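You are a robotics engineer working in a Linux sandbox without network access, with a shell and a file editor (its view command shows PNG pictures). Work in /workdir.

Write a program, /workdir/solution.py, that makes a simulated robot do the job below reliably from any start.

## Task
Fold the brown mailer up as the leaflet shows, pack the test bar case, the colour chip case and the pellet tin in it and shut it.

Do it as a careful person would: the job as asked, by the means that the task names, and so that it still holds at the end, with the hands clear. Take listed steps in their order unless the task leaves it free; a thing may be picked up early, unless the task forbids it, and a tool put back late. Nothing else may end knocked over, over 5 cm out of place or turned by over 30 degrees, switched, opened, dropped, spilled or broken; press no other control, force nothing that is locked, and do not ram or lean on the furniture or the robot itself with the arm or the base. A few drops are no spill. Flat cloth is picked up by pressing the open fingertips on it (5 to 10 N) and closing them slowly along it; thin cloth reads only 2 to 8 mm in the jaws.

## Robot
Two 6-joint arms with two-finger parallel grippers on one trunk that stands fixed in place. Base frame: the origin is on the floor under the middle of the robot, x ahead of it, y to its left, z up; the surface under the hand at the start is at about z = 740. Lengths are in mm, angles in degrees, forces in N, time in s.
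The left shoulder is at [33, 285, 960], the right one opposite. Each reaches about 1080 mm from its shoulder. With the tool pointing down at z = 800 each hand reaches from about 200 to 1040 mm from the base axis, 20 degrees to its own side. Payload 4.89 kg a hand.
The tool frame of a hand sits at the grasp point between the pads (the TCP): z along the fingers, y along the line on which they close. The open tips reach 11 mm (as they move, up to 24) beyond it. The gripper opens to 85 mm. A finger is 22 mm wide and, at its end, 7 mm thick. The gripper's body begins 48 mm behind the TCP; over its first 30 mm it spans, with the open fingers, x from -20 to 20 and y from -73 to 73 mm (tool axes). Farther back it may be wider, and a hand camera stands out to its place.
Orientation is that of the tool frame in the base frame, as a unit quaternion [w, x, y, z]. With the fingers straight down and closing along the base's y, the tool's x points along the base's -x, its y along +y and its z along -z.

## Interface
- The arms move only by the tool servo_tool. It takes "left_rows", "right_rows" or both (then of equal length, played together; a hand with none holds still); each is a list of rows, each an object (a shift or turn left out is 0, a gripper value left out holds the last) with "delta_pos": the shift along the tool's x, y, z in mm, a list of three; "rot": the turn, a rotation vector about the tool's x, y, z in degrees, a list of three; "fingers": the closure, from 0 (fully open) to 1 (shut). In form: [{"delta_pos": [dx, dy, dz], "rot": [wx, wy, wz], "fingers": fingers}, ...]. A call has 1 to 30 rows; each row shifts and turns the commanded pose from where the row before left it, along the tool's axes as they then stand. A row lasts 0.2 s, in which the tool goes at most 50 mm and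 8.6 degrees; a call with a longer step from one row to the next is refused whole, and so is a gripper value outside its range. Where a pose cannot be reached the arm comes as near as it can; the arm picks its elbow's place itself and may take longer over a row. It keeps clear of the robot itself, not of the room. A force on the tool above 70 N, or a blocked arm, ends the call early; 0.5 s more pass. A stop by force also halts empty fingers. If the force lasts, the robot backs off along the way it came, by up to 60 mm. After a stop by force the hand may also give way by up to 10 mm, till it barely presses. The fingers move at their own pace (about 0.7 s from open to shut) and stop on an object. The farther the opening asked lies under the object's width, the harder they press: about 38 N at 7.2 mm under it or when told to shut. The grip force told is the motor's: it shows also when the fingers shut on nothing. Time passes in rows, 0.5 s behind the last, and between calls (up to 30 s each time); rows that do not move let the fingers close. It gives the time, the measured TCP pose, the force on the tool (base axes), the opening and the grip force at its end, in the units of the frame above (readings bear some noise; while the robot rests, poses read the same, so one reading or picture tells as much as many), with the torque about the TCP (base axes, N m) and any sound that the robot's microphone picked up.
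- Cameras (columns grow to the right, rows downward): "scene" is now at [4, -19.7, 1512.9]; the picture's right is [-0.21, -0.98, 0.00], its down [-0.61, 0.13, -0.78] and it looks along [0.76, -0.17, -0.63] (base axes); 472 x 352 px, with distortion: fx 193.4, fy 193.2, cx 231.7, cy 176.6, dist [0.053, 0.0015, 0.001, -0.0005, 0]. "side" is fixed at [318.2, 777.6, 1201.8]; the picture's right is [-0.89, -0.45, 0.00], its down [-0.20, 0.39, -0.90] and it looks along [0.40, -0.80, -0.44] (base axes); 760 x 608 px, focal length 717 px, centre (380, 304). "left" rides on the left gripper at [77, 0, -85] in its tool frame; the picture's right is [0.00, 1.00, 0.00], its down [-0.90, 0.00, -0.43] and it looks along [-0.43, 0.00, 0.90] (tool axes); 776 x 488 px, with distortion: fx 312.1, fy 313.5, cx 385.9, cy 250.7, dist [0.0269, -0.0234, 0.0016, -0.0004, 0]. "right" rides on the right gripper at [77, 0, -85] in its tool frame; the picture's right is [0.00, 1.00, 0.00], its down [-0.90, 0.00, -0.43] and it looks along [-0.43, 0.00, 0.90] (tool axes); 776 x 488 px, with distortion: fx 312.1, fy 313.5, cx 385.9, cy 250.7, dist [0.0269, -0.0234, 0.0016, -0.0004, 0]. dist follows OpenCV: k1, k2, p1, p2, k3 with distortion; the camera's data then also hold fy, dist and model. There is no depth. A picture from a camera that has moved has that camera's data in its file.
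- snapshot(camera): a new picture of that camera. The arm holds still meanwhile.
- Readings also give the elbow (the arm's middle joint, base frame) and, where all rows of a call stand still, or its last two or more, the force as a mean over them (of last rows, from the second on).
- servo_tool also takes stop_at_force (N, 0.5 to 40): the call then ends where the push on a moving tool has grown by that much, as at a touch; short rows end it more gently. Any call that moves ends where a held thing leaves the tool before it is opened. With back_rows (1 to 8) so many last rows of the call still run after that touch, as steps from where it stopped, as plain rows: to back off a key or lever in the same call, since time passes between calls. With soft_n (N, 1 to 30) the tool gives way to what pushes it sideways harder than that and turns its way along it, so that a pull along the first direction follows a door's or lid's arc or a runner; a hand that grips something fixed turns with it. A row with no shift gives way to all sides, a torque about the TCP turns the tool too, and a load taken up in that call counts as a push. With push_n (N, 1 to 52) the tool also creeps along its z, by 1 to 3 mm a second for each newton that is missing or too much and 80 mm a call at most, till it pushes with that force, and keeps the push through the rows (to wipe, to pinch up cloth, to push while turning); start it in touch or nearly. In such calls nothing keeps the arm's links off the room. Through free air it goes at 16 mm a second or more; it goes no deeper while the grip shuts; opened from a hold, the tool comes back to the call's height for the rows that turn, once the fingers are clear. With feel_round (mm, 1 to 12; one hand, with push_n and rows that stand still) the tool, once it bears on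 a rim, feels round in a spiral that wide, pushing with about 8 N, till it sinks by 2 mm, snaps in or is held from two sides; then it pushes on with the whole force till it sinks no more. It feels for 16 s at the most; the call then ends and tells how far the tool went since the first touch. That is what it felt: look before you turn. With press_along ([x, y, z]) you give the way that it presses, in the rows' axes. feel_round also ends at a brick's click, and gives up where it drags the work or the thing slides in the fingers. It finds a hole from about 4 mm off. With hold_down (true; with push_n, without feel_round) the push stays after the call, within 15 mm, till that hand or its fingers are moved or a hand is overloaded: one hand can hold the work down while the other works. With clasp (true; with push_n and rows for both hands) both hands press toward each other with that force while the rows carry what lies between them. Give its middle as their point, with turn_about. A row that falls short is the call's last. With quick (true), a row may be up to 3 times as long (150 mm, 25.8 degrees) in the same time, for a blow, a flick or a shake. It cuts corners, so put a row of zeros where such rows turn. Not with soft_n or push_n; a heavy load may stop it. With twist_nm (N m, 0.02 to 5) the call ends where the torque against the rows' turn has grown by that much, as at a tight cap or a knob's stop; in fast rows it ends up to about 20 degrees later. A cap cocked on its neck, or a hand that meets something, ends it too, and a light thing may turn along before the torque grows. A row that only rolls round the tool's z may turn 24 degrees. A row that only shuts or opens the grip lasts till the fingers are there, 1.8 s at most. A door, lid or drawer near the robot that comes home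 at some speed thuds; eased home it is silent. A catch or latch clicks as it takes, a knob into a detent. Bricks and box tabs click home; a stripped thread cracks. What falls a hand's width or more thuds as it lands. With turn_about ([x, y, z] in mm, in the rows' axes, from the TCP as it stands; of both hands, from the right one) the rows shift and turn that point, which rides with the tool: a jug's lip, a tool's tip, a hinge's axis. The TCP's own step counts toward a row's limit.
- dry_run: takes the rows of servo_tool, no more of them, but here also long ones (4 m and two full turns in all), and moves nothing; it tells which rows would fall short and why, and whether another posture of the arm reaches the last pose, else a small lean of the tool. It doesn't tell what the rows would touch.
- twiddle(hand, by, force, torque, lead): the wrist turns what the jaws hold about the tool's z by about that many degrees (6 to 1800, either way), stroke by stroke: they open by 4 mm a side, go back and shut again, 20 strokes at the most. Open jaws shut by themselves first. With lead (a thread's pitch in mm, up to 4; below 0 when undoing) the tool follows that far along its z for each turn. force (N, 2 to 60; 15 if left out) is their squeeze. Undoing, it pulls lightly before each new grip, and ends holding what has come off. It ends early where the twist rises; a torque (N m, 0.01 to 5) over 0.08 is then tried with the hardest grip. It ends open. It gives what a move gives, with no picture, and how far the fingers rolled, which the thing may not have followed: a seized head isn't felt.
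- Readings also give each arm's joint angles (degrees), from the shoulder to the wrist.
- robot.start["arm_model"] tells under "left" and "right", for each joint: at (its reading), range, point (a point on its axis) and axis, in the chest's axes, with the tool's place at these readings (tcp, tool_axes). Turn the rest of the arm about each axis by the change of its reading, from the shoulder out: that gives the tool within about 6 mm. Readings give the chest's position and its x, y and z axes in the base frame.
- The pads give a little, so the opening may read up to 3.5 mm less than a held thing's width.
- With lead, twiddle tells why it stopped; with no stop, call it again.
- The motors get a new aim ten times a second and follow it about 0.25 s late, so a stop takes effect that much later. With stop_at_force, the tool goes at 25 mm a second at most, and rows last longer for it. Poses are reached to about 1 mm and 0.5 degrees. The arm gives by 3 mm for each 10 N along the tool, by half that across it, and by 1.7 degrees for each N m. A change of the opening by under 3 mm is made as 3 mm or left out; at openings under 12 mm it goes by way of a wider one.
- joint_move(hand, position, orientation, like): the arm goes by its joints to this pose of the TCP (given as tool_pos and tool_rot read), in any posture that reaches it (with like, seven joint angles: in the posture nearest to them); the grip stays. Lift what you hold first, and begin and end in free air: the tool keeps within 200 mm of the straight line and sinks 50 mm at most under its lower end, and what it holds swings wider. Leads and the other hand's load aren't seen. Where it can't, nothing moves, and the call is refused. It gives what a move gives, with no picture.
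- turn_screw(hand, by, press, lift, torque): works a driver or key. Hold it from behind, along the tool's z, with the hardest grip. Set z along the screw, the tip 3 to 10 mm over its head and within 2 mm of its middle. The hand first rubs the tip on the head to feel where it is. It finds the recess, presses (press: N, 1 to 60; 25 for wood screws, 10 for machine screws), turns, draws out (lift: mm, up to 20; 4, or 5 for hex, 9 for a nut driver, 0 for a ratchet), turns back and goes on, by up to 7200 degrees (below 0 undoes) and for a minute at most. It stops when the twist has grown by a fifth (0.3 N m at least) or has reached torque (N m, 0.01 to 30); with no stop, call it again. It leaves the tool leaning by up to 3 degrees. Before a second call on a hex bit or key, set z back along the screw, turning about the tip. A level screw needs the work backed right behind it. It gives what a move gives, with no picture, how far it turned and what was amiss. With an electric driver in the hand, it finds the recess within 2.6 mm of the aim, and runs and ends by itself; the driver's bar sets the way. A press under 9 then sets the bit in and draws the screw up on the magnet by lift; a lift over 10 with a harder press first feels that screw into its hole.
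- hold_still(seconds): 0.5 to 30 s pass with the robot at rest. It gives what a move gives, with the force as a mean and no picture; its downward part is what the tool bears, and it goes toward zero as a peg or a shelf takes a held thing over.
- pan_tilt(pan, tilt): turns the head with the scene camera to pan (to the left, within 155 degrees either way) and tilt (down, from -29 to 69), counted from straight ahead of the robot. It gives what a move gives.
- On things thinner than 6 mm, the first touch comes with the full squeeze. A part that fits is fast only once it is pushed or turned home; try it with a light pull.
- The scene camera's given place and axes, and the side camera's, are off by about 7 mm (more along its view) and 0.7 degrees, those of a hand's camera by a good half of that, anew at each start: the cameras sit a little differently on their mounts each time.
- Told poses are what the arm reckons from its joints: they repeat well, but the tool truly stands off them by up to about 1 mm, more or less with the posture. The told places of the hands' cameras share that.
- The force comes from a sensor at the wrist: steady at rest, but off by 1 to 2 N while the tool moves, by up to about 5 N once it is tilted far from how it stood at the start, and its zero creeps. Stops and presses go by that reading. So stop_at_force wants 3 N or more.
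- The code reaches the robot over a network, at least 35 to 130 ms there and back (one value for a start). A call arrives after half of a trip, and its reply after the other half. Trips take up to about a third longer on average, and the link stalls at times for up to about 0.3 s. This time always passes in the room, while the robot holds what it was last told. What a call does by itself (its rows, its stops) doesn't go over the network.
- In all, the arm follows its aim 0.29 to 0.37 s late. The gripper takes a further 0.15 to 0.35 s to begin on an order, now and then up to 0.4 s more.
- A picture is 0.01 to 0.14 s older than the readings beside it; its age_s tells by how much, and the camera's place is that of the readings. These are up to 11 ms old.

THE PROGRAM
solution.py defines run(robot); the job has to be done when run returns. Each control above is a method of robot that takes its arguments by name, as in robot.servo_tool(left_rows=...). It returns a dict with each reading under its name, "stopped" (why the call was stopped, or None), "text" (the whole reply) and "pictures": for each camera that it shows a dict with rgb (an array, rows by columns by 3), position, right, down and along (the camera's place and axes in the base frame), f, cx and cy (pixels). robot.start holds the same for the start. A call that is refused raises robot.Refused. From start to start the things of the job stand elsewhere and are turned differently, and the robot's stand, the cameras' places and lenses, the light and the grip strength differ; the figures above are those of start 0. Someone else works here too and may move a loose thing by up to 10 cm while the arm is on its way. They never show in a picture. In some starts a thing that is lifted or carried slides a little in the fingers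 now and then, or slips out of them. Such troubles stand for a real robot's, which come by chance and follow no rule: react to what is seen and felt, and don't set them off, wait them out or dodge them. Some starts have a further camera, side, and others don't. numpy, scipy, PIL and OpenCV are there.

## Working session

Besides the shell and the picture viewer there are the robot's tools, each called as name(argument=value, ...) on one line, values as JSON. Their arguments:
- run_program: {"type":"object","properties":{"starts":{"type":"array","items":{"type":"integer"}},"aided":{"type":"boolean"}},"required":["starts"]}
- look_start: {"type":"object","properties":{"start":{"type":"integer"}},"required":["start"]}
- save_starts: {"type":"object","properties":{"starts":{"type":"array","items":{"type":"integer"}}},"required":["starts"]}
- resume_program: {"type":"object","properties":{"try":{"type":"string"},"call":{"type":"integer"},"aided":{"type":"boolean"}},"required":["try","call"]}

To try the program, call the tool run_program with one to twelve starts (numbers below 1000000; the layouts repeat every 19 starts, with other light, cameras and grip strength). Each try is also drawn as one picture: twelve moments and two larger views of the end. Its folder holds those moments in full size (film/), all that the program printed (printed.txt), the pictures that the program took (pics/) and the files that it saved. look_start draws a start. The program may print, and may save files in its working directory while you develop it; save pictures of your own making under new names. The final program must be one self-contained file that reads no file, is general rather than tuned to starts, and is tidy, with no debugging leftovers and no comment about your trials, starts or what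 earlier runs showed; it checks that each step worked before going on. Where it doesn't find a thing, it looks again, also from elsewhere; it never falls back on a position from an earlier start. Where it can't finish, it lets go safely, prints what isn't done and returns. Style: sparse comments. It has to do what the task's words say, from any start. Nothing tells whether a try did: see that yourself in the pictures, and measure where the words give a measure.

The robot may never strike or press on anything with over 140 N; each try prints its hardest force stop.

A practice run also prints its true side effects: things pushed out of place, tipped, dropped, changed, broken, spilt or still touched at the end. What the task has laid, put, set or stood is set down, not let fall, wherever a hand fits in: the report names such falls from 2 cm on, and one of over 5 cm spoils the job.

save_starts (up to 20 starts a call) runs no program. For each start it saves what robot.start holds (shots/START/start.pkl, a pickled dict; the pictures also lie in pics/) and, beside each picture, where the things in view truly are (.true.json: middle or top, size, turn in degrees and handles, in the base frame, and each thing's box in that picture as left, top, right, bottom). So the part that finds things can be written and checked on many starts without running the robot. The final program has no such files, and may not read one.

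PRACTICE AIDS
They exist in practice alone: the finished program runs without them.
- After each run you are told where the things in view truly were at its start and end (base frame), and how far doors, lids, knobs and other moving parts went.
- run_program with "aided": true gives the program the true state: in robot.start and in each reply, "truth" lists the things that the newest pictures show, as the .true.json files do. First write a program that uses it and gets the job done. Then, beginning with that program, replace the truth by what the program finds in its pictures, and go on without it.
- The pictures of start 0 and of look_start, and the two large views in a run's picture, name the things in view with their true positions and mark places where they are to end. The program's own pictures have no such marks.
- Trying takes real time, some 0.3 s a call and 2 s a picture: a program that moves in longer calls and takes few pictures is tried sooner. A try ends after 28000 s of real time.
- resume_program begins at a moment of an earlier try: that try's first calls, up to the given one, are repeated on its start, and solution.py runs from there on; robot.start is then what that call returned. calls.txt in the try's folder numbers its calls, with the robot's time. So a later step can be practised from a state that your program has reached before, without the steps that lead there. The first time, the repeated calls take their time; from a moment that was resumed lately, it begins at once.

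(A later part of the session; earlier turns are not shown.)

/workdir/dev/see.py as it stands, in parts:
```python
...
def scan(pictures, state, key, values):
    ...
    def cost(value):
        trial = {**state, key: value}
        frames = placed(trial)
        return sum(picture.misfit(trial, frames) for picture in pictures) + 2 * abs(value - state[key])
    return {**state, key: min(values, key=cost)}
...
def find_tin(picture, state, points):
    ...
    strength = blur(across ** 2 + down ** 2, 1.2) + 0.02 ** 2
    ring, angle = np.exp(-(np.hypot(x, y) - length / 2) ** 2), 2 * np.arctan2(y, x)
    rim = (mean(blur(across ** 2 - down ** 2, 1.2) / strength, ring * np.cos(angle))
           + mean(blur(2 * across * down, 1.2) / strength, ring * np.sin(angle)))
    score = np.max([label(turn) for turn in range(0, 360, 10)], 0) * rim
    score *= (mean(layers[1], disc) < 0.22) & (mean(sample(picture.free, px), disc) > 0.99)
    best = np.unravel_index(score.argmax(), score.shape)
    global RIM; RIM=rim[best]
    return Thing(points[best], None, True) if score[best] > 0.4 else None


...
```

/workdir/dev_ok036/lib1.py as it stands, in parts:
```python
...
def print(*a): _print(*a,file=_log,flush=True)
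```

```bash
cd /workdir && sed -i '/global RIM; RIM=/d; s/True) if score\[best\] > 0.4 else None/True) if score[best] > 0.32 else None/; s/for picture in pictures) + 2 \* abs(value - state\[key\])/for picture in pictures) + 8 * abs(value - state[key])/' dev/see.py && python3 - <<'E'
s=open('/workdir/L').read()
open('/workdir/LS','w').write('''#!/usr/bin/env python3
# ./LS [run prefix]: only what is unusual
import sys,glob,re,os
P=sys.argv[1] if len(sys.argv)>1 else sorted(os.listdir('/workdir/runs'))[-1].split('_')[0]
for D in sorted(glob.glob(f'/workdir/runs/{P}*')):
    print('==',os.path.basename(D)); step=''; qs=[]
    for l in open(D+'/log.txt'):
        l=l.rstrip()
        if l.startswith('STEP'): step=l; continue
        if l.startswith(('   c ','  z ','  spots','  cal')) or 'click, click' in l: continue
        if l.startswith('  see'):
            m=re.search(r'\\) \\(array\\(\\[ *(\\S+) *, *(\\S+) *\\]',l)
            if m and max(abs(float(m[1])),abs(float(m[2])))<3.5 and 'np.False_' not in l: continue
        if l.startswith('  look'):
            q=float(re.search(r'q=(\\S+)',l)[1]); qs.append(q); m=re.search(r'err=\\[(.*?)\\]',l)
            big=m and max(abs(float(x)) for x in m[1].split())>2.1
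            off=any(abs(float(a)-float(b))>7 and not k.endswith('E') for k,a,b in re.findall(r'(\\w+)=(-?\\d+)/(-?\\d+)',l))
            if q>=0.6 and not big and not off: continue
        if 'left the tool' in l and 'tuck' in step: continue
        if step: print(step); step=''
        print(l[:150].replace('array','').replace('np.',''))
    os.system(f'grep -A14 Traceback {D}/printed.txt | tail -5')
os.system('date')
''')
E
chmod +x LS; ./B; ./LS 036
```

```text
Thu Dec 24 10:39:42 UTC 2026
== 036_start3
STEP pack the pellet tin call 274 t=685
  see 295 pell None None
STEP bend the tuck call 310 t=776
  look #326 q=0.69 at=[553.   -6.7 -87.9] err=[0.  0.3 0.1] lid=4/1 tuck=64/50
STEP bend the right wing call 326 t=825
  look #332 q=0.76 at=[554.1  -6.7 -88. ] err=[ 0.1  0.3 -0. ] tuck=64/50 RWg=75/89
bend the right wing: not yet done
STEP shut the lid call 349 t=896
The mailer is folded, packed and shut.
END t=944 real=1092
```

run_program(starts=[0,2,4,8,11,15], aided=true)

```text
start 0: the program ran to its end; ended at 1072 s after 426 calls; force stops 0; side effects: none; picture: runs/037_start0/film.png
truly, at the start (base frame, mm): brown mailer middle [683.0, -95.0, 741.0], turned -75.0 degrees; test bar case middle [701.0, 358.0, 749.0], turned 173.0 degrees; brown mailer inside top [687.0, -94.0, 743.0], turned -75.0 degrees; colour chip case middle [714.0, 210.0, 748.0], turned 110.0 degrees; pellet tin middle [647.0, -422.0, 749.0], turned -138.0 degrees; brown mailer right front ear middle [631.0, -234.0, 741.0], turned to -0.0 degrees (shut 90.0, open 0.0); brown mailer right inner wall middle [736.0, -287.0, 741.0], turned to 0.0 degrees (shut 90.0, open 0.0); brown mailer right wall top middle [727.0, -254.0, 741.0], turned to 0.0 degrees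 (shut 90.0, open 0.0); brown mailer right outer wall middle [718.0, -221.0, 741.0], turned to -0.0 degrees (shut 90.0, open 0.0); brown mailer front wall middle [598.0, -119.0, 741.0], turned to 0.0 degrees (shut 90.0, open 0.0); brown mailer left inner wall middle [630.0, 97.0, 741.0], turned to 0.0 degrees (shut 90.0, open 0.0); brown mailer right back ear middle [798.0, -188.0, 741.0], turned to 0.0 degrees (shut 90.0, open 0.0); brown mailer left wall top middle [639.0, 64.0, 741.0], turned to 0.0 degrees (shut 90.0, open 0.0); brown mailer left front ear middle [568.0, -3.0, 741.0], turned to -0.0 degrees (shut 90.0, open 0.0); brown mailer left outer wall middle [648.0, 30.0, 741.0], turned to -0.0 degrees (shut 90.0, open 0.0); brown mailer left back ear middle [735.0, 43.0, 741.0], turned to 0.0 degrees (shut 90.0, open 0.0)
truly, at the end (base frame, mm): brown mailer middle [635.0, -10.0, 741.0], turned -85.0 degrees; test bar case middle [631.0, 54.0, 752.0], turned -174.0 degrees; brown mailer inside top [639.0, -10.0, 743.0], turned -85.0 degrees; colour chip case middle [642.0, -64.0, 751.0], turned -174.0 degrees; pellet tin middle [635.0, -5.0, 752.0], turned 177.0 degrees; brown mailer right wall top middle [643.0, -105.0, 804.0], turned to 92.1 degrees (shut 90.0, open 0.0); brown mailer left wall top middle [628.0, 85.0, 805.0], turned to 90.4 degrees (shut 90.0, open 0.0); brown mailer right lid wing middle [643.0, -96.0, 779.0], turned to 92.0 degrees (shut 90.0, open 0.0); brown mailer right back ear middle [673.0, -102.0, 771.0], turned to 89.5 degrees (shut 90.0, open 0.0); brown mailer left lid wing middle [629.0, 77.0, 779.0], turned to 89.0 degrees (shut 90.0, open 0.0); brown mailer right outer wall middle [643.0, -108.0, 773.0], turned to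 89.6 degrees (shut 90.0, open 0.0); brown mailer left back ear middle [658.0, 87.0, 771.0], turned to 89.5 degrees (shut 90.0, open 0.0); brown mailer left outer wall middle [627.0, 88.0, 773.0], turned to 89.6 degrees (shut 90.0, open 0.0); brown mailer right inner wall middle [642.0, -101.0, 773.0], turned to 87.3 degrees (shut 90.0, open 0.0); brown mailer left inner wall middle [628.0, 81.0, 773.0], turned to 88.9 degrees (shut 90.0, open 0.0); brown mailer right front ear middle [611.0, -107.0, 772.0], turned to 89.5 degrees (shut 90.0, open 0.0)
truly, parts that move: brown mailer right front ear turns from 90 (shut) to 0 (open) degrees: -0 at the start, -67.6 to 148.3 on the way, 89.5 at the end; brown mailer right inner wall turns from 90 (shut) to 0 (open) degrees: 0 at the start, 0 to 110.3 on the way, 87.3 at the end; brown mailer right wall top turns from 90 (shut) to 0 (open) degrees: 0 at the start, -0.5 to 94.1 on the way, 92.1 at the end; brown mailer right outer wall turns from 90 (shut) to 0 (open) degrees: -0 at the start, -0 to 90.4 on the way, 89.6 at the end; brown mailer front wall turns from 90 (shut) to 0 (open) degrees: 0 at the start, 0 to 157.8 on the way, 89.2 at the end; brown mailer left inner wall turns from 90 (shut) to 0 (open) degrees: 0 at the start, -0.8 to 109.5 on the way, 88.9 at the end; brown mailer right back ear turns from 90 (shut) to 0 (open) degrees: 0 at the start, -43.4 to 154 on the way, 89.5 at the end; brown mailer left wall top turns from 90 (shut) to 0 (open) degrees: 0 at the start, -1.9 to 98.2 on the way, 90.4 at the end

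start 2: the program ran to its end; ended at 1095 s after 473 calls; force stops 3, the hardest at 70 N; side effects: none; picture: runs/037_start2/film.png
truly, at the start (base frame, mm): brown mailer middle [564.0, -146.0, 741.0], turned 4.0 degrees; test bar case middle [517.0, 247.0, 749.0], turned -177.0 degrees; brown mailer inside top [564.0, -142.0, 743.0], turned 4.0 degrees; colour chip case middle [715.0, 259.0, 748.0], turned 34.0 degrees; pellet tin middle [632.0, -368.0, 749.0], turned 91.0 degrees; brown mailer front wall middle [570.0, -234.0, 741.0], turned to 0.0 degrees (shut 90.0, open 0.0); brown mailer right front ear middle [690.0, -225.0, 741.0], turned to -0.0 degrees (shut 90.0, open 0.0); brown mailer left front ear middle [450.0, -241.0, 741.0], turned to -0.0 degrees (shut 90.0, open 0.0); brown mailer right outer wall middle [694.0, -138.0, 741.0], turned to -0.0 degrees (shut 90.0, open 0.0); brown mailer tuck flap middle [547.0, 110.0, 741.0], turned to -0.0 degrees (shut 90.0, open 0.0); brown mailer left outer wall middle [435.0, -155.0, 741.0], turned to -0.0 degrees (shut 90.0, open 0.0); brown mailer right wall top middle [729.0, -135.0, 741.0], turned to 0.0 degrees (shut 90.0, open 0.0); brown mailer right lid wing middle [663.0, 35.0, 741.0], turned to 0.0 degrees (shut 90.0, open 0.0); brown mailer left wall top middle [400.0, -157.0, 741.0], turned to -0.0 degrees (shut 90.0, open 0.0); brown mailer right inner wall middle [763.0, -133.0, 741.0], turned to 0.0 degrees (shut 90.0, open 0.0); brown mailer back wall middle [558.0, -58.0, 741.0], turned to -0.0 degrees (shut 90.0, open 0.0)
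truly, at the end (base frame, mm): brown mailer middle [558.0, -4.0, 741.0], turned -87.0 degrees; test bar case middle [558.0, 59.0, 752.0], turned -176.0 degrees; brown mailer inside top [562.0, -3.0, 743.0], turned -87.0 degrees; colour chip case middle [564.0, -60.0, 751.0], turned 5.0 degrees; pellet tin middle [556.0, -1.0, 752.0], turned 46.0 degrees; brown mailer left wall top middle [553.0, 91.0, 804.0], turned to 92.5 degrees (shut 90.0, open 0.0); brown mailer right wall top middle [563.0, -99.0, 804.0], turned to 91.9 degrees (shut 90.0, open 0.0); brown mailer left lid wing middle [554.0, 84.0, 779.0], turned to 89.0 degrees (shut 90.0, open 0.0); brown mailer right lid wing middle [563.0, -91.0, 779.0], turned to 89.0 degrees (shut 90.0, open 0.0); brown mailer left back ear middle [584.0, 93.0, 771.0], turned to 89.5 degrees (shut 90.0, open 0.0); brown mailer right back ear middle [593.0, -97.0, 771.0], turned to 89.5 degrees (shut 90.0, open 0.0); brown mailer left outer wall middle [553.0, 95.0, 773.0], turned to 89.6 degrees (shut 90.0, open 0.0); brown mailer right outer wall middle [563.0, -102.0, 773.0], turned to 89.6 degrees (shut 90.0, open 0.0); brown mailer left inner wall middle [553.0, 88.0, 773.0], turned to 86.8 degrees (shut 90.0, open 0.0); brown mailer right inner wall middle [563.0, -95.0, 773.0], turned to 87.5 degrees (shut 90.0, open 0.0); brown mailer left front ear middle [521.0, 90.0, 772.0], turned to 89.5 degrees (shut 90.0, open 0.0)
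truly, parts that move: brown mailer front wall turns from 90 (shut) to 0 (open) degrees: 0 at the start, 0 to 155.7 on the way, 89.2 at the end; brown mailer right front ear turns from 90 (shut) to 0 (open) degrees: -0 at the start, -61.1 to 149.3 on the way, 89.5 at the end; brown mailer left front ear turns from 90 (shut) to 0 (open) degrees: -0 at the start, -61.1 to 152.3 on the way, 89.5 at the end; brown mailer right outer wall turns from 90 (shut) to 0 (open) degrees: -0 at the start, -0.1 to 90.4 on the way, 89.6 at the end; brown mailer tuck flap turns from 90 (shut) to 0 (open) degrees: -0 at the start, -0.1 to 116.4 on the way, 88.4 at the end; brown mailer left outer wall turns from 90 (shut) to 0 (open) degrees: -0 at the start, -0 to 90.4 on the way, 89.6 at the end; brown mailer right wall top turns from 90 (shut) to 0 (open) degrees: 0 at the start, -0.4 to 96.6 on the way, 91.9 at the end; brown mailer right lid wing turns from 90 (shut) to 0 (open) degrees: 0 at the start, -10.2 to 152.1 on the way, 89 at the end

start 4: the program ran to its end; ended at 991 s after 403 calls; force stops 0; side effects: none; picture: runs/037_start4/film.png
truly, at the start (base frame, mm): brown mailer middle [731.0, 6.0, 741.0], turned -97.0 degrees; test bar case middle [694.0, 476.0, 749.0], turned -69.0 degrees; brown mailer inside top [735.0, 6.0, 743.0], turned -97.0 degrees; colour chip case middle [861.0, 442.0, 748.0], turned 20.0 degrees; pellet tin middle [645.0, -272.0, 749.0], turned 32.0 degrees; brown mailer right front ear middle [631.0, -103.0, 741.0], turned to -0.0 degrees (shut 90.0, open 0.0); brown mailer left inner wall middle [755.0, 204.0, 741.0], turned to 0.0 degrees (shut 90.0, open 0.0); brown mailer left wall top middle [751.0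, 170.0, 741.0], turned to 0.0 degrees (shut 90.0, open 0.0); brown mailer left front ear middle [660.0, 136.0, 741.0], turned to -0.0 degrees (shut 90.0, open 0.0); brown mailer right wall top middle [711.0, -157.0, 741.0], turned to 0.0 degrees (shut 90.0, open 0.0); brown mailer right inner wall middle [707.0, -192.0, 741.0], turned to 0.0 degrees (shut 90.0, open 0.0); brown mailer right outer wall middle [716.0, -123.0, 741.0], turned to -0.0 degrees (shut 90.0, open 0.0); brown mailer front wall middle [644.0, 17.0, 741.0], turned to 0.0 degrees (shut 90.0, open 0.0); brown mailer left outer wall middle [747.0, 135.0, 741.0], turned to -0.0 degrees (shut 90.0, open 0.0); brown mailer right back ear middle [803.0, -123.0, 741.0], turned to 0.0 degrees (shut 90.0, open 0.0); brown mailer left back ear middle [832.0, 115.0, 741.0], turned to 0.0 degrees (shut 90.0, open 0.0)
truly, at the end (base frame, mm): brown mailer middle [647.0, 0.0, 741.0], turned -87.0 degrees; test bar case middle [646.0, 60.0, 752.0], turned 4.0 degrees; brown mailer inside top [651.0, 0.0, 743.0], turned -87.0 degrees; colour chip case middle [650.0, -57.0, 751.0], turned 4.0 degrees; pellet tin middle [646.0, 3.0, 752.0], turned -12.0 degrees; brown mailer left wall top middle [642.0, 95.0, 804.0], turned to 92.4 degrees (shut 90.0, open 0.0); brown mailer right wall top middle [652.0, -95.0, 804.0], turned to 92.0 degrees (shut 90.0, open 0.0); brown mailer left lid wing middle [643.0, 88.0, 779.0], turned to 89.0 degrees (shut 90.0, open 0.0); brown mailer right lid wing middle [652.0, -87.0, 779.0], turned to 89.4 degrees (shut 90.0, open 0.0); brown mailer left back ear middle [672.0, 97.0, 771.0], turned to 89.5 degrees (shut 90.0, open 0.0); brown mailer right back ear middle [682.0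, -93.0, 771.0], turned to 89.5 degrees (shut 90.0, open 0.0); brown mailer left outer wall middle [642.0, 99.0, 773.0], turned to 89.6 degrees (shut 90.0, open 0.0); brown mailer right outer wall middle [652.0, -98.0, 773.0], turned to 89.6 degrees (shut 90.0, open 0.0); brown mailer left inner wall middle [642.0, 92.0, 773.0], turned to 86.9 degrees (shut 90.0, open 0.0); brown mailer right inner wall middle [651.0, -91.0, 773.0], turned to 87.4 degrees (shut 90.0, open 0.0); brown mailer left front ear middle [610.0, 94.0, 772.0], turned to 89.5 degrees (shut 90.0, open 0.0)
truly, parts that move: brown mailer right front ear turns from 90 (shut) to 0 (open) degrees: -0 at the start, -62.2 to 150.8 on the way, 89.5 at the end; brown mailer left inner wall turns from 90 (shut) to 0 (open) degrees: 0 at the start, 0 to 108.7 on the way, 86.9 at the end; brown mailer left wall top turns from 90 (shut) to 0 (open) degrees: 0 at the start, -1.5 to 98.2 on the way, 92.4 at the end; brown mailer left front ear turns from 90 (shut) to 0 (open) degrees: -0 at the start, -62.2 to 152.3 on the way, 89.5 at the end; brown mailer right wall top turns from 90 (shut) to 0 (open) degrees: 0 at the start, -0.3 to 94.3 on the way, 92 at the end; brown mailer right inner wall turns from 90 (shut) to 0 (open) degrees: 0 at the start, 0 to 109 on the way, 87.4 at the end; brown mailer right outer wall turns from 90 (shut) to 0 (open) degrees: -0 at the start, -0 to 90.4 on the way, 89.6 at the end; brown mailer front wall turns from 90 (shut) to 0 (open) degrees: 0 at the start, 0 to 156.1 on the way, 89.2 at the end

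start 8: the program crashed; ended at 383 s after 190 calls; force stops 0; side effects: parcel is still touched; picture: runs/037_start8/film.png
truly, at the start (base frame, mm): brown mailer middle [689.0, -80.0, 741.0], turned -53.0 degrees; test bar case middle [776.0, 378.0, 749.0], turned 14.0 degrees; brown mailer inside top [692.0, -77.0, 743.0], turned -53.0 degrees; colour chip case middle [688.0, 234.0, 748.0], turned 148.0 degrees; pellet tin middle [729.0, -347.0, 749.0], turned -116.0 degrees; brown mailer left lid wing middle [762.0, 114.0, 741.0], turned to 0.0 degrees (shut 90.0, open 0.0); brown mailer right front ear middle [691.0, -227.0, 741.0], turned to -0.0 degrees (shut 90.0, open 0.0); brown mailer left back ear middle [686.0, 68.0, 741.0], turned to 0.0 degrees (shut 90.0, open 0.0); brown mailer left inner wall middle [569.0, 80.0, 741.0], turned to 0.0 degrees (shut 90.0, open 0.0); brown mailer left wall top middle [590.0, 52.0, 741.0], turned to 0.0 degrees (shut 90.0, open 0.0); brown mailer right wall top middle [788.0, -211.0, 741.0], turned to 0.0 degrees (shut 90.0, open 0.0); brown mailer right outer wall middle [767.0, -183.0, 741.0], turned to -0.0 degrees (shut 90.0, open 0.0); brown mailer right inner wall middle [808.0, -239.0, 741.0], turned to 0.0 degrees (shut 90.0, open 0.0); brown mailer left outer wall middle [611.0, 24.0, 741.0], turned to -0.0 degrees (shut 90.0, open 0.0); brown mailer front wall middle [619.0, -132.0, 741.0], turned to 0.0 degrees (shut 90.0, open 0.0); brown mailer lid middle [828.0, 25.0, 741.0], turned to -0.0 degrees (shut 90.0, open 0.0)
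truly, at the end (base frame, mm): brown mailer middle [638.0, -1.0, 741.0], turned -88.0 degrees; test bar case middle [776.0, 378.0, 749.0], turned 14.0 degrees; brown mailer inside top [642.0, -1.0, 743.0], turned -88.0 degrees; colour chip case middle [631.0, 380.0, 748.0], turned 148.0 degrees; pellet tin middle [712.0, -401.0, 749.0], turned -116.0 degrees; brown mailer front wall middle [583.0, -2.0, 773.0], turned to 91.2 degrees (shut 90.0, open 0.0); brown mailer left outer wall middle [634.0, 129.0, 742.0], turned to 0.1 degrees (shut 90.0, open 0.0); brown mailer back wall middle [727.0, 2.0, 742.0], turned to 0.0 degrees (shut 90.0, open 0.0); brown mailer left front ear middle [566.0, 113.0, 772.0], turned to -31.9 degrees (shut 90.0, open 0.0); brown mailer left back ear middle [721.0, 122.0, 742.0], turned to 0.2 degrees (shut 90.0, open 0.0); brown mailer left wall top middle [633.0, 164.0, 742.0], turned to -0.3 degrees (shut 90.0, open 0.0); brown mailer left inner wall middle [632.0, 198.0, 742.0], turned to 0.3 degrees (shut 90.0, open 0.0); brown mailer right front ear middle [573.0, -119.0, 772.0], turned to -31.9 degrees (shut 90.0, open 0.0); brown mailer right outer wall middle [642.0, -131.0, 742.0], turned to 0.0 degrees (shut 90.0, open 0.0); brown mailer right back ear middle [729.0, -118.0, 742.0], turned to 0.1 degrees (shut 90.0, open 0.0); brown mailer lid middle [813.0, 5.0, 742.0], turned to 0.2 degrees (shut 90.0, open 0.0)
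truly, parts that move: brown mailer left lid wing turns from 90 (shut) to 0 (open) degrees: 0 at the start, 0 to 0.2 on the way, 0.2 at the end; brown mailer right front ear turns from 90 (shut) to 0 (open) degrees: -0 at the start, -59.7 to 0.1 on the way, -31.9 at the end; brown mailer left back ear turns from 90 (shut) to 0 (open) degrees: 0 at the start, 0 to 0.2 on the way, 0.2 at the end; brown mailer left inner wall turns from 90 (shut) to 0 (open) degrees: 0 at the start, 0 to 0.5 on the way, 0.3 at the end; brown mailer left wall top turns from 90 (shut) to 0 (open) degrees: 0 at the start, -0.4 to 0 on the way, -0.3 at the end; brown mailer right wall top turns from 90 (shut) to 0 (open) degrees: 0 at the start, -0.4 to 0 on the way, -0.1 at the end; brown mailer right outer wall turns from 90 (shut) to 0 (open) degrees: -0 at the start, -0 to 0.1 on the way, 0 at the end; brown mailer right inner wall turns from 90 (shut) to 0 (open) degrees: 0 at the start, 0 to 0.5 on the way, 0.1 at the end
Traceback (most recent call last):
  File "solution.py", line 1257, in run
    job.achieve(*step)
    ~~~~~~~~~~~^^^^^^^
  File "solution.py", line 1315, in achieve
    return _achieve(s,what,*a,**k)
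  File "solution.py", line 696, in achieve
    raise Trouble(f'could not {what}')
<run_path>.Trouble: could not lift the lid off the table

During handling of the above exception, another exception occurred:

Traceback (most recent call last):
  File "solution.py", line 1327, in run
    try: _run(Spy(robot))
         ~~~~^^^^^^^^^^^^
  File "solution.py", line 1261, in run
    job.withdraw()
    ~~~~~~~~~~~~^^
  File "solution.py", line 814, in withdraw
    super().withdraw()
    ~~~~~~~~~~~~~~~~^^
  File "solution.py", line 680, in withdraw
    arms.shift(hand, max(0, 250 - arms.fingertip(hand)[2]) * Z, step=20)
    ~~~~~~~~~~^^^^^^^^^^^^^^^^^^^^^^^^^^^^^^^^^^^^^^^^^^^^^^^^^^^^^^^^^^
  File "solution.py", line 174, in shift
    return self.move({hand: [(p + by, R, gap)]}, **options)
           ~~~~~~~~~^^^^^^^^^^^^^^^^^^^^^^^^^^^^^^^^^^^^^^^
  File "solution.py", line 159, in move
    raise Trouble('a pose was out of reach')
<run_path>.Trouble: a pose was out of reach

start 11: the program ran to its end; ended at 457 s after 209 calls; force stops 0; side effects: none; picture: runs/037_start11/film.png
truly, at the start (base frame, mm): brown mailer middle [700.0, -6.0, 741.0], turned -33.0 degrees; test bar case middle [592.0, 323.0, 749.0], turned -139.0 degrees; brown mailer inside top [702.0, -3.0, 743.0], turned -33.0 degrees; colour chip case middle [777.0, 376.0, 748.0], turned 120.0 degrees; pellet tin middle [608.0, -422.0, 749.0], turned -77.0 degrees; brown mailer front wall middle [651.0, -80.0, 741.0], turned to 0.0 degrees (shut 90.0, open 0.0); brown mailer right front ear middle [752.0, -145.0, 741.0], turned to -0.0 degrees (shut 90.0, open 0.0); brown mailer left front ear middle [552.0, -13.0, 741.0], turned to -0.0 degrees (shut 90.0, open 0.0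); brown mailer left lid wing middle [704.0, 200.0, 741.0], turned to 0.0 degrees (shut 90.0, open 0.0); brown mailer right outer wall middle [808.0, -78.0, 741.0], turned to -0.0 degrees (shut 90.0, open 0.0); brown mailer left back ear middle [647.0, 132.0, 741.0], turned to 0.0 degrees (shut 90.0, open 0.0); brown mailer right wall top middle [837.0, -97.0, 741.0], turned to 0.0 degrees (shut 90.0, open 0.0); brown mailer right inner wall middle [866.0, -116.0, 741.0], turned to 0.0 degrees (shut 90.0, open 0.0); brown mailer left inner wall middle [533.0, 103.0, 741.0], turned to 0.0 degrees (shut 90.0, open 0.0); brown mailer left outer wall middle [591.0, 65.0, 741.0], turned to -0.0 degrees (shut 90.0, open 0.0); brown mailer left wall top middle [562.0, 84.0, 741.0], turned to 0.0 degrees (shut 90.0, open 0.0)
truly, at the end (base frame, mm): brown mailer middle [574.0, -5.0, 743.0], turned -85.0 degrees; test bar case middle [596.0, 379.0, 749.0], turned -139.0 degrees; brown mailer inside top [578.0, -4.0, 744.0], turned -85.0 degrees; colour chip case middle [756.0, 401.0, 748.0], turned 121.0 degrees; pellet tin middle [608.0, -422.0, 749.0], turned -77.0 degrees; brown mailer left inner wall middle [558.0, 194.0, 743.0], turned to 0.1 degrees (shut 90.0, open 0.0); brown mailer right inner wall middle [590.0, -203.0, 743.0], turned to 0.1 degrees (shut 90.0, open 0.0); brown mailer right front ear middle [515.0, -125.0, 775.0], turned to -35.1 degrees (shut 90.0, open 0.0); brown mailer left front ear middle [496.0, 105.0, 775.0], turned to -35.1 degrees (shut 90.0, open 0.0); brown mailer right wall top middle [587.0, -169.0, 743.0], turned to -0.1 degrees (shut 90.0, open 0.0); brown mailer left wall top middle [561.0, 160.0, 743.0], turned to -0.2 degrees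 (shut 90.0, open 0.0); brown mailer right outer wall middle [584.0, -134.0, 743.0], turned to 0.0 degrees (shut 90.0, open 0.0); brown mailer left outer wall middle [564.0, 125.0, 743.0], turned to 0.1 degrees (shut 90.0, open 0.0); brown mailer left back ear middle [651.0, 122.0, 742.0], turned to 0.3 degrees (shut 90.0, open 0.0); brown mailer right back ear middle [670.0, -118.0, 742.0], turned to 0.0 degrees (shut 90.0, open 0.0); brown mailer front wall middle [520.0, -9.0, 775.0], turned to 92.5 degrees (shut 90.0, open 0.0)
truly, parts that move: brown mailer front wall turns from 90 (shut) to 0 (open) degrees: 0 at the start, 0 to 156.9 on the way, 92.5 at the end; brown mailer right front ear turns from 90 (shut) to 0 (open) degrees: -0 at the start, -64.9 to -0 on the way, -35.1 at the end; brown mailer left front ear turns from 90 (shut) to 0 (open) degrees: -0 at the start, -64.9 to 0.2 on the way, -35.1 at the end; brown mailer left lid wing turns from 90 (shut) to 0 (open) degrees: 0 at the start, -0.1 to 0.1 on the way, 0.1 at the end; brown mailer right outer wall turns from 90 (shut) to 0 (open) degrees: -0 at the start, -0.1 to 0.1 on the way, 0 at the end; brown mailer left back ear turns from 90 (shut) to 0 (open) degrees: 0 at the start, 0 to 0.4 on the way, 0.3 at the end; brown mailer right wall top turns from 90 (shut) to 0 (open) degrees: 0 at the start, -0.7 to 0 on the way, -0.1 at the end; brown mailer right inner wall turns from 90 (shut) to 0 (open) degrees: 0 at the start, 0 to 0.9 on the way, 0.1 at the end

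start 15: the program ran to its end; ended at 187 s after 107 calls; force stops 2, the hardest at 70 N; side effects: none; picture: runs/037_start15/film.png
truly, at the start (base frame, mm): brown mailer middle [829.0, -73.0, 741.0], turned 50.0 degrees; test bar case middle [802.0, 292.0, 749.0], turned -46.0 degrees; brown mailer inside top [826.0, -70.0, 743.0], turned 50.0 degrees; colour chip case middle [599.0, 282.0, 748.0], turned 46.0 degrees; pellet tin middle [780.0, -471.0, 749.0], turned -166.0 degrees; brown mailer left inner wall middle [701.0, -224.0, 741.0], turned to 0.0 degrees (shut 90.0, open 0.0); brown mailer left wall top middle [723.0, -198.0, 741.0], turned to 0.0 degrees (shut 90.0, open 0.0); brown mailer tuck flap middle [633.0, 94.0, 741.0], turned to -0.0 degrees (shut 90.0, open 0.0); brown mailer left back ear middle [686.0, -108.0, 741.0], turned to 0.0 degrees (shut 90.0, open 0.0); brown mailer left outer wall middle [745.0, -172.0, 741.0], turned to -0.0 degrees (shut 90.0, open 0.0); brown mailer left lid wing middle [625.0, -44.0, 741.0], turned to 0.0 degrees (shut 90.0, open 0.0); brown mailer right lid wing middle [767.0, 125.0, 741.0], turned to 0.0 degrees (shut 90.0, open 0.0); brown mailer lid middle [696.0, 40.0, 741.0], turned to -0.0 degrees (shut 90.0, open 0.0); brown mailer left front ear middle [818.0, -220.0, 741.0], turned to -0.0 degrees (shut 90.0, open 0.0); brown mailer back wall middle [762.0, -16.0, 741.0], turned to -0.0 degrees (shut 90.0, open 0.0)
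truly, at the end (base frame, mm): brown mailer middle [692.0, -37.0, 742.0], turned -57.0 degrees; test bar case middle [801.0, 378.0, 749.0], turned -45.0 degrees; brown mailer inside top [696.0, -34.0, 743.0], turned -57.0 degrees; colour chip case middle [601.0, 378.0, 748.0], turned 48.0 degrees; pellet tin middle [780.0, -471.0, 749.0], turned -166.0 degrees; brown mailer right front ear middle [685.0, -184.0, 742.0], turned to 0.2 degrees (shut 90.0, open 0.0); brown mailer left inner wall middle [584.0, 130.0, 742.0], turned to 0.0 degrees (shut 90.0, open 0.0); brown mailer left wall top middle [603.0, 102.0, 742.0], turned to 0.0 degrees (shut 90.0, open 0.0); brown mailer left back ear middle [700.0, 111.0, 742.0], turned to 0.4 degrees (shut 90.0, open 0.0); brown mailer left outer wall middle [622.0, 72.0, 742.0], turned to -0.0 degrees (shut 90.0, open 0.0); brown mailer left lid wing middle [779.0, 151.0, 741.0], turned to 0.0 degrees (shut 90.0, open 0.0); brown mailer front wall middle [619.0, -84.0, 742.0], turned to -0.1 degrees (shut 90.0, open 0.0); brown mailer right wall top middle [782.0, -175.0, 742.0], turned to 0.0 degrees (shut 90.0, open 0.0); brown mailer right outer wall middle [763.0, -146.0, 742.0], turned to 0.0 degrees (shut 90.0, open 0.0); brown mailer right inner wall middle [801.0, -204.0, 742.0], turned to 0.0 degrees (shut 90.0, open 0.0); brown mailer left front ear middle [554.0, 17.0, 742.0], turned to 0.5 degrees (shut 90.0, open 0.0)
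truly, parts that move: brown mailer left inner wall turns from 90 (shut) to 0 (open) degrees: 0 at the start, 0 to 0 on the way, 0 at the end; brown mailer left wall top turns from 90 (shut) to 0 (open) degrees: 0 at the start, 0 to 0 on the way, 0 at the end; brown mailer tuck flap turns from 90 (shut) to 0 (open) degrees: -0 at the start, -0 to 0.5 on the way, 0.5 at the end; brown mailer left back ear turns from 90 (shut) to 0 (open) degrees: 0 at the start, 0 to 0.4 on the way, 0.4 at the end; brown mailer left outer wall turns from 90 (shut) to 0 (open) degrees: -0 at the start, -0 to 0.1 on the way, -0 at the end; brown mailer left lid wing turns from 90 (shut) to 0 (open) degrees: 0 at the start, -0.1 to 0.1 on the way, 0 at the end; brown mailer right lid wing turns from 90 (shut) to 0 (open) degrees: 0 at the start, 0 to 0.3 on the way, 0.3 at the end; brown mailer lid turns from 90 (shut) to 0 (open) degrees: -0 at the start, -0 to -0 on the way, 0 at the end
```

```bash
cd /workdir && ./LS 037
```

```text
    ~~~~~~~~~~~~^^
  File "solution.py", line 814, in withdraw
    super().withdraw()
    ~~~~~~~~~~~~~~~~^^
  File "solution.py", line 680, in withdraw
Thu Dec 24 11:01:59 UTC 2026
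== 037_start0
STEP lift the lid off the table call 93 t=191
lift the lid off the table: not yet done
lift the lid off the table: the finger did not get under the card
STEP raise the back wall call 167 t=377
raise the back wall: the holding hand did not meet the card where it should
  look #178 q=0.49 at=[636.9  -7.3 -85.9] err=[1.9 1.7 0.1] front=95/90 back=-9 lid=13 LBE=1/0 RBE=2/0
  look #184 q=0.77 at=[628.2  -7.6 -85.8] err=[1.2 1.4 0.2] back=18/27 lid=17/0
STEP fold the right ears in call 196 t=468
  look #204 q=0.84 at=[626.1  -7.8 -86.1] err=[1.1 2.2 0.9] LBE=-30/-21
STEP raise the right wall call 245 t=621
  look #268 q=0.63 at=[630.   -7.8 -86.4] err=[1.  2.2 0.6] RW=45 RT=0 RI=19
STEP lock the right inner wall call 268 t=680
  !! STOP 273 stopped in row 12 (right hand): the held thing left the tool; the commanded pose is now the measured one
STEP lock the left inner wall call 284 t=718
  !! STOP 297 stopped in row 12 (left hand): the held thing left the tool; the commanded pose is now the measured one
STEP shut the lid call 411 t=1023
  !! STOP 415 stopped in row 5 (right hand): the held thing left the tool; the commanded pose is now the measured one
The mailer is folded, packed and shut.
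END t=1072 real=1210
== 037_start11
STEP lift the lid off the table call 102 t=207
lift the lid off the table: not yet done
lift the lid off the table: not yet done
lift the lid off the table: not yet done
lift the lid off the table: the edge of the card was not felt
Not done: could not lift the lid off the table; the steps after it are left undone too.
END t=457 real=474
== 037_start15
STEP make room beside the colour chip case call 36 t=64
make room beside the colour chip case: the colour chip case was not gripped squarely
STEP lay the mailer straight call 68 t=115
  !! STOP 75 stopped in row 26 (left hand): the force on the tool passed its limit at 70 N (the readings are from after the
lay the mailer straight: stopped in row 26 (left hand): the force on the tool passed its limit at 70 N (the readings are from after the stop); the com
lay the mailer straight: the mailer was not made out
  !! STOP 96 stopped in row 25 (left hand): the force on the tool passed its limit at 70 N (the readings are from after the
lay the mailer straight: stopped in row 25 (left hand): the force on the tool passed its limit at 70 N (the readings are from after the stop); the com
lay the mailer straight: the mailer was not made out
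Not done: could not lay the mailer straight; the steps after it are left undone too.
END t=187 real=189
== 037_start2
STEP lay the mailer straight call 62 t=110
  !! STOP 69 stopped in row 8 (right hand): the force on the tool passed its limit at 70 N (the readings are from after the
lay the mailer straight: stopped in row 8 (right hand): the force on the tool passed its limit at 70 N (the readings are from after the stop); the com
  !! STOP 95 stopped in row 4 (right hand): the force on the tool passed its limit at 70 N (the readings are from after the
lay the mailer straight: stopped in row 4 (right hand): the force on the tool passed its limit at 70 N (the readings are from after the stop); the com
  !! STOP 120 stopped in row 6 (left hand): the force on the tool passed its limit at 70 N (the readings are from after the
lay the mailer straight: stopped in row 6 (left hand): the force on the tool passed its limit at 70 N (the readings are from after the stop); the comm
STEP fold the left ears in call 225 t=492
  look #233 q=0.87 at=[548.8  -3.3 -87.9] err=[-2.2 -0.3 -0.9]
STEP pack the colour chip case call 343 t=793
  !! STOP 356 stopped in row 4 (left hand): the held thing left the tool; the commanded pose is now the measured one
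pack the colour chip case: stopped in row 4 (left hand): the held thing left the tool; the commanded pose is now the measured one
  see 367 colo None None
pack the colour chip case: a finger met something beside the colour chip case
STEP bend the tuck call 437 t=977
  look #453 q=0.75 at=[557.5  -3.1 -87.2] err=[ 0.5 -0.1 -0.2] lid=3/1 tuck=61/50
STEP bend the right wing call 453 t=1025
  look #459 q=0.72 at=[557.8  -2.4 -87.3] err=[-0.2  0.6 -0.3] lid=3/-1 tuck=60/50 RWg=89/89
STEP shut the lid call 459 t=1048
The mailer is folded, packed and shut.
END t=1094 real=1230
== 037_start4
STEP lift the lid off the table call 104 t=203
lift the lid off the table: the finger did not get under the card
STEP raise the left wall call 210 t=510
  look #224 q=0.65 at=[642.6  -0.6 -87.7] err=[ 0.6 -2.6 -0.7] LW=44/46 LT=0 LI=21
STEP bend the tuck call 366 t=873
  look #382 q=0.74 at=[646.8   0.8 -87. ] err=[ 0.8 -0.2  0. ] lid=3/1 tuck=65/50
STEP bend the right wing call 382 t=921
  look #388 q=0.67 at=[646.9   1.3 -87.1] err=[-0.1  0.3 -0.1] tuck=65/50 RWg=89/90
STEP shut the lid call 388 t=943
  !! STOP 393 stopped in row 3 (right hand): the held thing left the tool; the commanded pose is now the measured one
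The mailer is folded, packed and shut.
END t=991 real=1130
== 037_start8
STEP lift the lid off the table call 117 t=225
lift the lid off the table: not yet done
lift the lid off the table: the edge of the card was not felt
lift the lid off the table: a pose was out of reach
lift the lid off the table: the edge of the card was not felt
Not done: could not lift the lid off the table; the steps after it are left undone too.
```

```bash
cd /workdir && cat > LC <<'E'
#!/bin/bash
# ./LC run from to : calls in a range, short
awk -v a=$2 -v b=$3 '{n=-1; if ($1=="c") n=$2; if (n>=a) on=1; if (n>b) exit; if (on) print}' /workdir/runs/$1/log.txt | sed 's/ servo//; s/left /l./g; s/right /r./g; s/  */ /g' | cut -c1-${4:-150}
E
chmod +x LC; for a in "037_start0 100 122" "037_start11 109 126" "037_start8 124 160" "037_start4 111 126"; do echo "== $a"; ./LC $a; done
```

```text
== 037_start0 100 122
 c 100 t=212 r:[176.8 51.6 287.9] F=[-0.1 -1.1 0.3] o=85.1 back=0 lid=-0
 look #101 q=0.90 at=[621.3 -8.7 -88.8] err=[1.3 1.3 0.2] 
 c 102 t=214 r:[270.4 -49.5 233.9] F=[-0.8 0.1 -0.2] o=40.5 back=0 lid=-0
 c 103 t=217 r:[ 47.5 249. 21. ] F=[-0.2 0.6 -0.1] o=85.1 lid=-0 back=0
 c 104 t=220 r:[ 48. 248.7 16. ] F=[-0.4 -0.7 1.1] o=85.1 touch lid=-0 back=0
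 c 105 t=221 r:[ 47.2 249.8 16.1] F=[-0.2 -0.5 1.9] o=85.1 lid=-0 back=0
 c 106 t=223 r:[ 42.9 250.6 15.9] F=[5.7 2.3 1.6] o=85.1 lid=-0 back=0
 c 107 t=229 r:[ 39. 201. 134.2] F=[-1.1 -1. 0. ] o=85.1 back=1 lid=-1
 c 108 t=232 r:[ 55.3 232.7 83.8] F=[-1.3 -0.6 -0.4] o=85.1 back=1 lid=-1
 c 109 t=235 r:[ 85.1 245.7 80.5] F=[-0.6 -2.2 0.4] o=85.1 back=1 lid=-1
 c 110 t=236 r:[ 75.1 246.1 52.6] F=[ 0.5 -2.1 0. ] o=85.1 back=1 lid=-1
 c 111 t=238 r:[ 49.6 246. 52.9] F=[ 0.7 -2.7 0.1] o=85.1 lid=-1 back=1
 c 112 t=242 r:[ 49.3 122.4 211.7] F=[ 0.4 -1.8 0.2] o=85.1 back=0 lid=-1
 c 113 t=245 r:[155.5 230.8 113.4] F=[-0.1 -2.2 0.2] o=85.1 back=0 lid=-1
 c 114 t=249 r:[177.6 50.1 286.5] F=[-0.1 -1.3 0.5] o=84.7 back=0 lid=-1
 look #115 q=0.91 at=[623. -8.7 -88.4] err=[1. 1.3 0.6] back=-0/0 lid=0/-1
lift the lid off the table: not yet done
 c 116 t=252 r:[269.7 -49.3 232.7] F=[-0.6 0.6 -0.1] o=40.0 back=0 lid=-1
 c 117 t=254 l:[-38.3 -5.2 118.4] F=[ 0.2 -0. 0. ] o=0.0 back=0 lid=-1
 c 118 t=257 l:[-270.3 -48.9 232.6] F=[ 0.1 0.6 -0.1] o=40.0 
 c 119 t=260 l:[-176.8 52.7 287.5] F=[-0.3 -0.8 -1.7] o=85.1 r:[176.8 50.7 287.5] F=[ 0.3 -0.9 0.4] o=85.1 
 look #121 q=0.93 at=[622.7 -9. -88.4] err=[0.7 1. 0.6] back=0 lid=-0
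 c 122 t=264 l:[-38.5 -4.6 109. ] F=[-0.4 0.3 0.3] o=0.0 back=0 lid=-1
== 037_start11 109 126
 c 109 t=227 r:[176. 51.1 287.8] F=[-1.7 -1. -1.5] o=85.3 back=0 lid=-0
 look #110 q=0.90 at=[567.9 -3.9 -87.5] err=[-0.1 1.1 0.5] 
 c 111 t=229 r:[271. -49.8 233.3] F=[-0.1 -0.8 0. ] o=39.6 back=0 lid=-0
 c 112 t=233 r:[ 47.3 248.9 22.2] F=[-0. -0.4 -0.8] o=85.3 lid=-0 back=0
 c 113 t=235 r:[ 47.2 249.4 15.9] F=[-0.2 -0.1 0.9] o=85.3 touch lid=-0 back=0
 c 114 t=236 r:[ 47.1 249.4 15.9] F=[-0.5 -0.4 0.7] o=85.3 lid=-0 back=0
 c 115 t=238 r:[ 41.7 250.3 15.8] F=[ 3.9 0.9 -0.4] o=85.3 lid=0 back=0
 c 116 t=245 r:[ 38.5 200.8 133.8] F=[-0. -0.5 -0.6] o=85.3 back=0 lid=1
 c 117 t=248 r:[ 55.4 232.3 83.5] F=[ 0.1 -0.1 -0.1] o=85.3 back=0 lid=1
 c 118 t=250 r:[ 84.5 245.5 81.2] F=[-1.8 -1.9 -1.8] o=85.3 back=0 lid=1
 c 119 t=251 r:[ 74.5 245.2 52.8] F=[-1.6 -1.3 -1.4] o=85.3 back=0 lid=1
 c 120 t=253 r:[ 49.7 245.4 53. ] F=[-1.7 -1.5 -2.5] o=85.3 lid=1 back=0
 c 121 t=258 r:[ 49.5 122.8 212.5] F=[-2. -0.8 -1.2] o=85.3 back=0 lid=1
 c 122 t=260 r:[155.3 230.6 112. ] F=[-1.6 -2.3 -2. ] o=85.3 back=0
 c 123 t=264 r:[177.7 51.6 286.9] F=[-0.7 -1.1 -0.7] o=85.3 back=0 lid=1
 look #124 q=0.90 at=[569.3 -4.1 -87.1] err=[-0.7 0.9 0.9] back=-1/0 lid=2/1
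lift the lid off the table: not yet done
 c 125 t=267 r:[269.3 -50.5 232.9] F=[ 1. -0.4 0. ] o=40.0 back=0 lid=1
 c 126 t=269 l:[-38.7 -5.2 119.9] F=[-0.2 -0.2 0.3] o=0.0 back=-0 lid=0
== 037_start8 124 160
 c 124 t=243 r:[271.1 -49.2 232. ] F=[-0.8 -0.7 0.3] o=40.0 back=0 lid=0
 c 125 t=246 r:[ 47.7 250.5 21.9] F=[-1. -0.6 0.3] o=85.3 lid=0 back=0
 c 126 t=248 r:[ 47.3 251. 15.9] F=[-1.1 -1. 1.7] o=85.3 touch lid=-0 back=0
 c 127 t=250 r:[ 47.4 249.9 15.7] F=[-1.6 1.2 2.6] o=85.3 lid=-0 back=0
 c 128 t=252 r:[ 40.6 249.4 15.9] F=[-0.2 -1.3 0.9] o=85.3 lid=-0 back=0
 c 129 t=253 r:[ 40. 250. 15.9] F=[ 0.7 -0.4 2.9] o=85.3 lid=-0 back=0
 c 130 t=254 r:[ 38.3 249.5 16. ] F=[-0.2 -0.9 1.2] o=85.3 lid=-0 back=0
 c 131 t=256 r:[ 37.6 249.9 15.7] F=[ 0.4 -0.2 2.6] o=85.3 lid=-0 back=0
 c 132 t=257 r:[ 37.1 249.6 15.7] F=[ 2.2 -0.7 1. ] o=85.3 lid=-0 back=0
 c 133 t=258 r:[ 36.4 250. 15.7] F=[ 3.6 -0.2 0.6] o=85.3 lid=-0 back=0
 c 134 t=265 r:[ 34. 200.1 133.8] F=[-1.9 -0.5 1.1] o=85.3 back=0 lid=-0
 c 135 t=268 r:[ 56. 231.8 83.7] F=[-1.6 -0.7 0.2] o=85.3 back=0 lid=-0
 c 136 t=270 r:[ 85.2 244.8 80.3] F=[-2.4 -2.6 -1.3] o=85.3 back=0 lid=-0
 c 137 t=271 r:[ 75.5 245.8 52.7] F=[-1.4 -2.9 -0.9] o=85.3 back=0 lid=-0
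 c 138 t=274 r:[ 49.8 245.7 52.9] F=[-1.3 -2.9 -1.8] o=85.3 lid=-0 back=0
 c 139 t=278 r:[ 50.5 121.9 212. ] F=[-1.8 -2.4 -1.5] o=85.3 back=0 lid=-0
 c 140 t=281 r:[156. 230.6 112.5] F=[-1.6 -3.4 -1.3] o=85.3 back=0
 c 141 t=285 r:[179.2 50.5 286.1] F=[-0.8 -2.1 -1.1] o=85.3 back=0 lid=-0
 look #142 q=0.91 at=[636.8 -1.3 -89.4] err=[ 0.8 -1.3 -0.4] back=-0/0 lid=0/-0
lift the lid off the table: not yet done
 c 143 t=287 r:[269.7 -50.6 232.3] F=[-0.6 -0.8 0.1] o=40.5 back=0 lid=-0
 c 144 t=289 l:[-37.7 -8.5 119.1] F=[-0.4 0.2 -0.6] o=0.0 back=0 lid=-0
 c 145 t=292 l:[-270.4 -49.4 233.4] F=[ 0.4 0.4 -0.5] o=40.0 
 c 146 t=295 l:[-177. 52.4 287.6] F=[ 0.3 -0.4 0.3] o=85.3 r:[176.6 51.1 288. ] F=[-0.4 -1.4 -0.4] o=85.3 
 look #148 q=0.93 at=[636.4 -1.5 -89.3] err=[ 0.4 -1.5 -0.3] back=-0 lid=0
 c 149 t=300 l:[-37.8 -4.3 109.2] F=[-0.5 0. 0.1] o=0.0 back=0 lid=-0
 c 150 t=304 l:[-38.3 -3.2 39.2] F=[-0.1 0.3 0.1] o=0.0 back=0 lid=-0
 c 151 t=306 l:[-38.4 -3. 27.1] F=[ 0.2 -0. 1.1] o=0.0 touch back=0 lid=-0
 c 152 t=309 l:[-38.2 -2.8 26.1] F=[-4. -9.5 44.8] o=0.0 back=0 lid=-0
 c 153 t=311 r:[176.6 51.4 288.8] F=[-0.8 -1.1 -0.4] o=85.3 back=0 lid=-0
 look #154 q=0.90 at=[636.8 -1.5 -89.4] err=[-0.2 -0.5 -0.4] 
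 c 155 t=313 r:[270.6 -49.2 232.5] F=[-0.6 -0.7 0.4] o=39.7 back=0 lid=-0
 c 156 t=317 r:[ 47. 249.8 21.3] F=[-0.7 -0.5 0.2] o=85.3 lid=-0 back=0
 c 157 t=319 r:[ 46.9 250.3 16. ] F=[-0.8 -1.1 1. ] o=85.3 touch lid=-0 back=0
 c 158 t=320 r:[ 47.7 249.6 15.9] F=[-0.7 -1.1 0. ] o=85.3 lid=-0 back=0
 c 159 t=322 r:[ 40.4 249.9 15.8] F=[-0.4 -0.8 0.2] o=85.3 lid=-0 back=0
 c 160 t=324 r:[ 38.7 249.8 15.7] F=[-0.7 0. 0.1] o=85.3 lid=-0 back=0
== 037_start4 111 126
 c 111 t=221 r:[269.7 -50.5 232.3] F=[ 0.3 -0.3 -0.5] o=39.6 back=0 lid=0
 c 112 t=224 r:[ 50. 251.1 22.1] F=[-0.2 -0.2 1. ] o=85.2 lid=0 back=0
 c 113 t=226 r:[ 49.8 251.1 15.7] F=[ 0.3 -0.9 1.4] o=85.2 touch lid=0 back=0
 c 114 t=228 r:[ 47.5 249.9 15.8] F=[1.3 1.3 2.7] o=85.2 lid=0 back=0
 c 115 t=230 r:[ 41. 249.8 15.7] F=[2. 1.8 2.6] o=85.2 lid=-0 back=0
 c 116 t=231 r:[ 40.6 250. 15.6] F=[4.7 0.9 2.2] o=85.2 lid=-0 back=0
 c 117 t=233 r:[ 40.5 250.1 15.6] F=[4.3 1.3 1.9] o=85.2 lid=-0 back=0
 c 118 t=234 r:[ 40.4 250.2 15.5] F=[5.1 0.9 2.1] o=85.2 lid=-0 back=0
 c 119 t=235 r:[ 40.4 250.3 15.5] F=[4.7 0.9 2.4] o=85.2 lid=-0 back=0
 c 120 t=237 r:[ 39.8 250.6 15.2] F=[6.3 1.8 2.3] o=85.5 lid=-0 back=0
 c 121 t=243 r:[ 35.8 201.4 134.6] F=[-0.1 0.4 -0.3] o=85.2 back=4 lid=-2
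 c 122 t=246 r:[ 55.4 233.3 83.7] F=[-0.1 0.4 0. ] o=85.2 back=4 lid=-2
 c 123 t=248 r:[ 84.7 245.9 80.9] F=[-1.8 -0.8 0.8] o=85.2 back=4 lid=-2
 c 124 t=250 r:[ 75.3 245.9 52.5] F=[-1.6 0.2 0.6] o=85.2 back=4 lid=-2
 c 125 t=252 r:[ 59.3 246.4 53.1] F=[-1.5 -0.1 0.8] o=85.2 touch back=5 lid=-2
lift the lid off the table: the finger did not get under the card
 c 126 t=254 r:[117.4 245.8 92.8] F=[-2.3 -0.5 0.7] o=85.2 back=5 lid=-2
```

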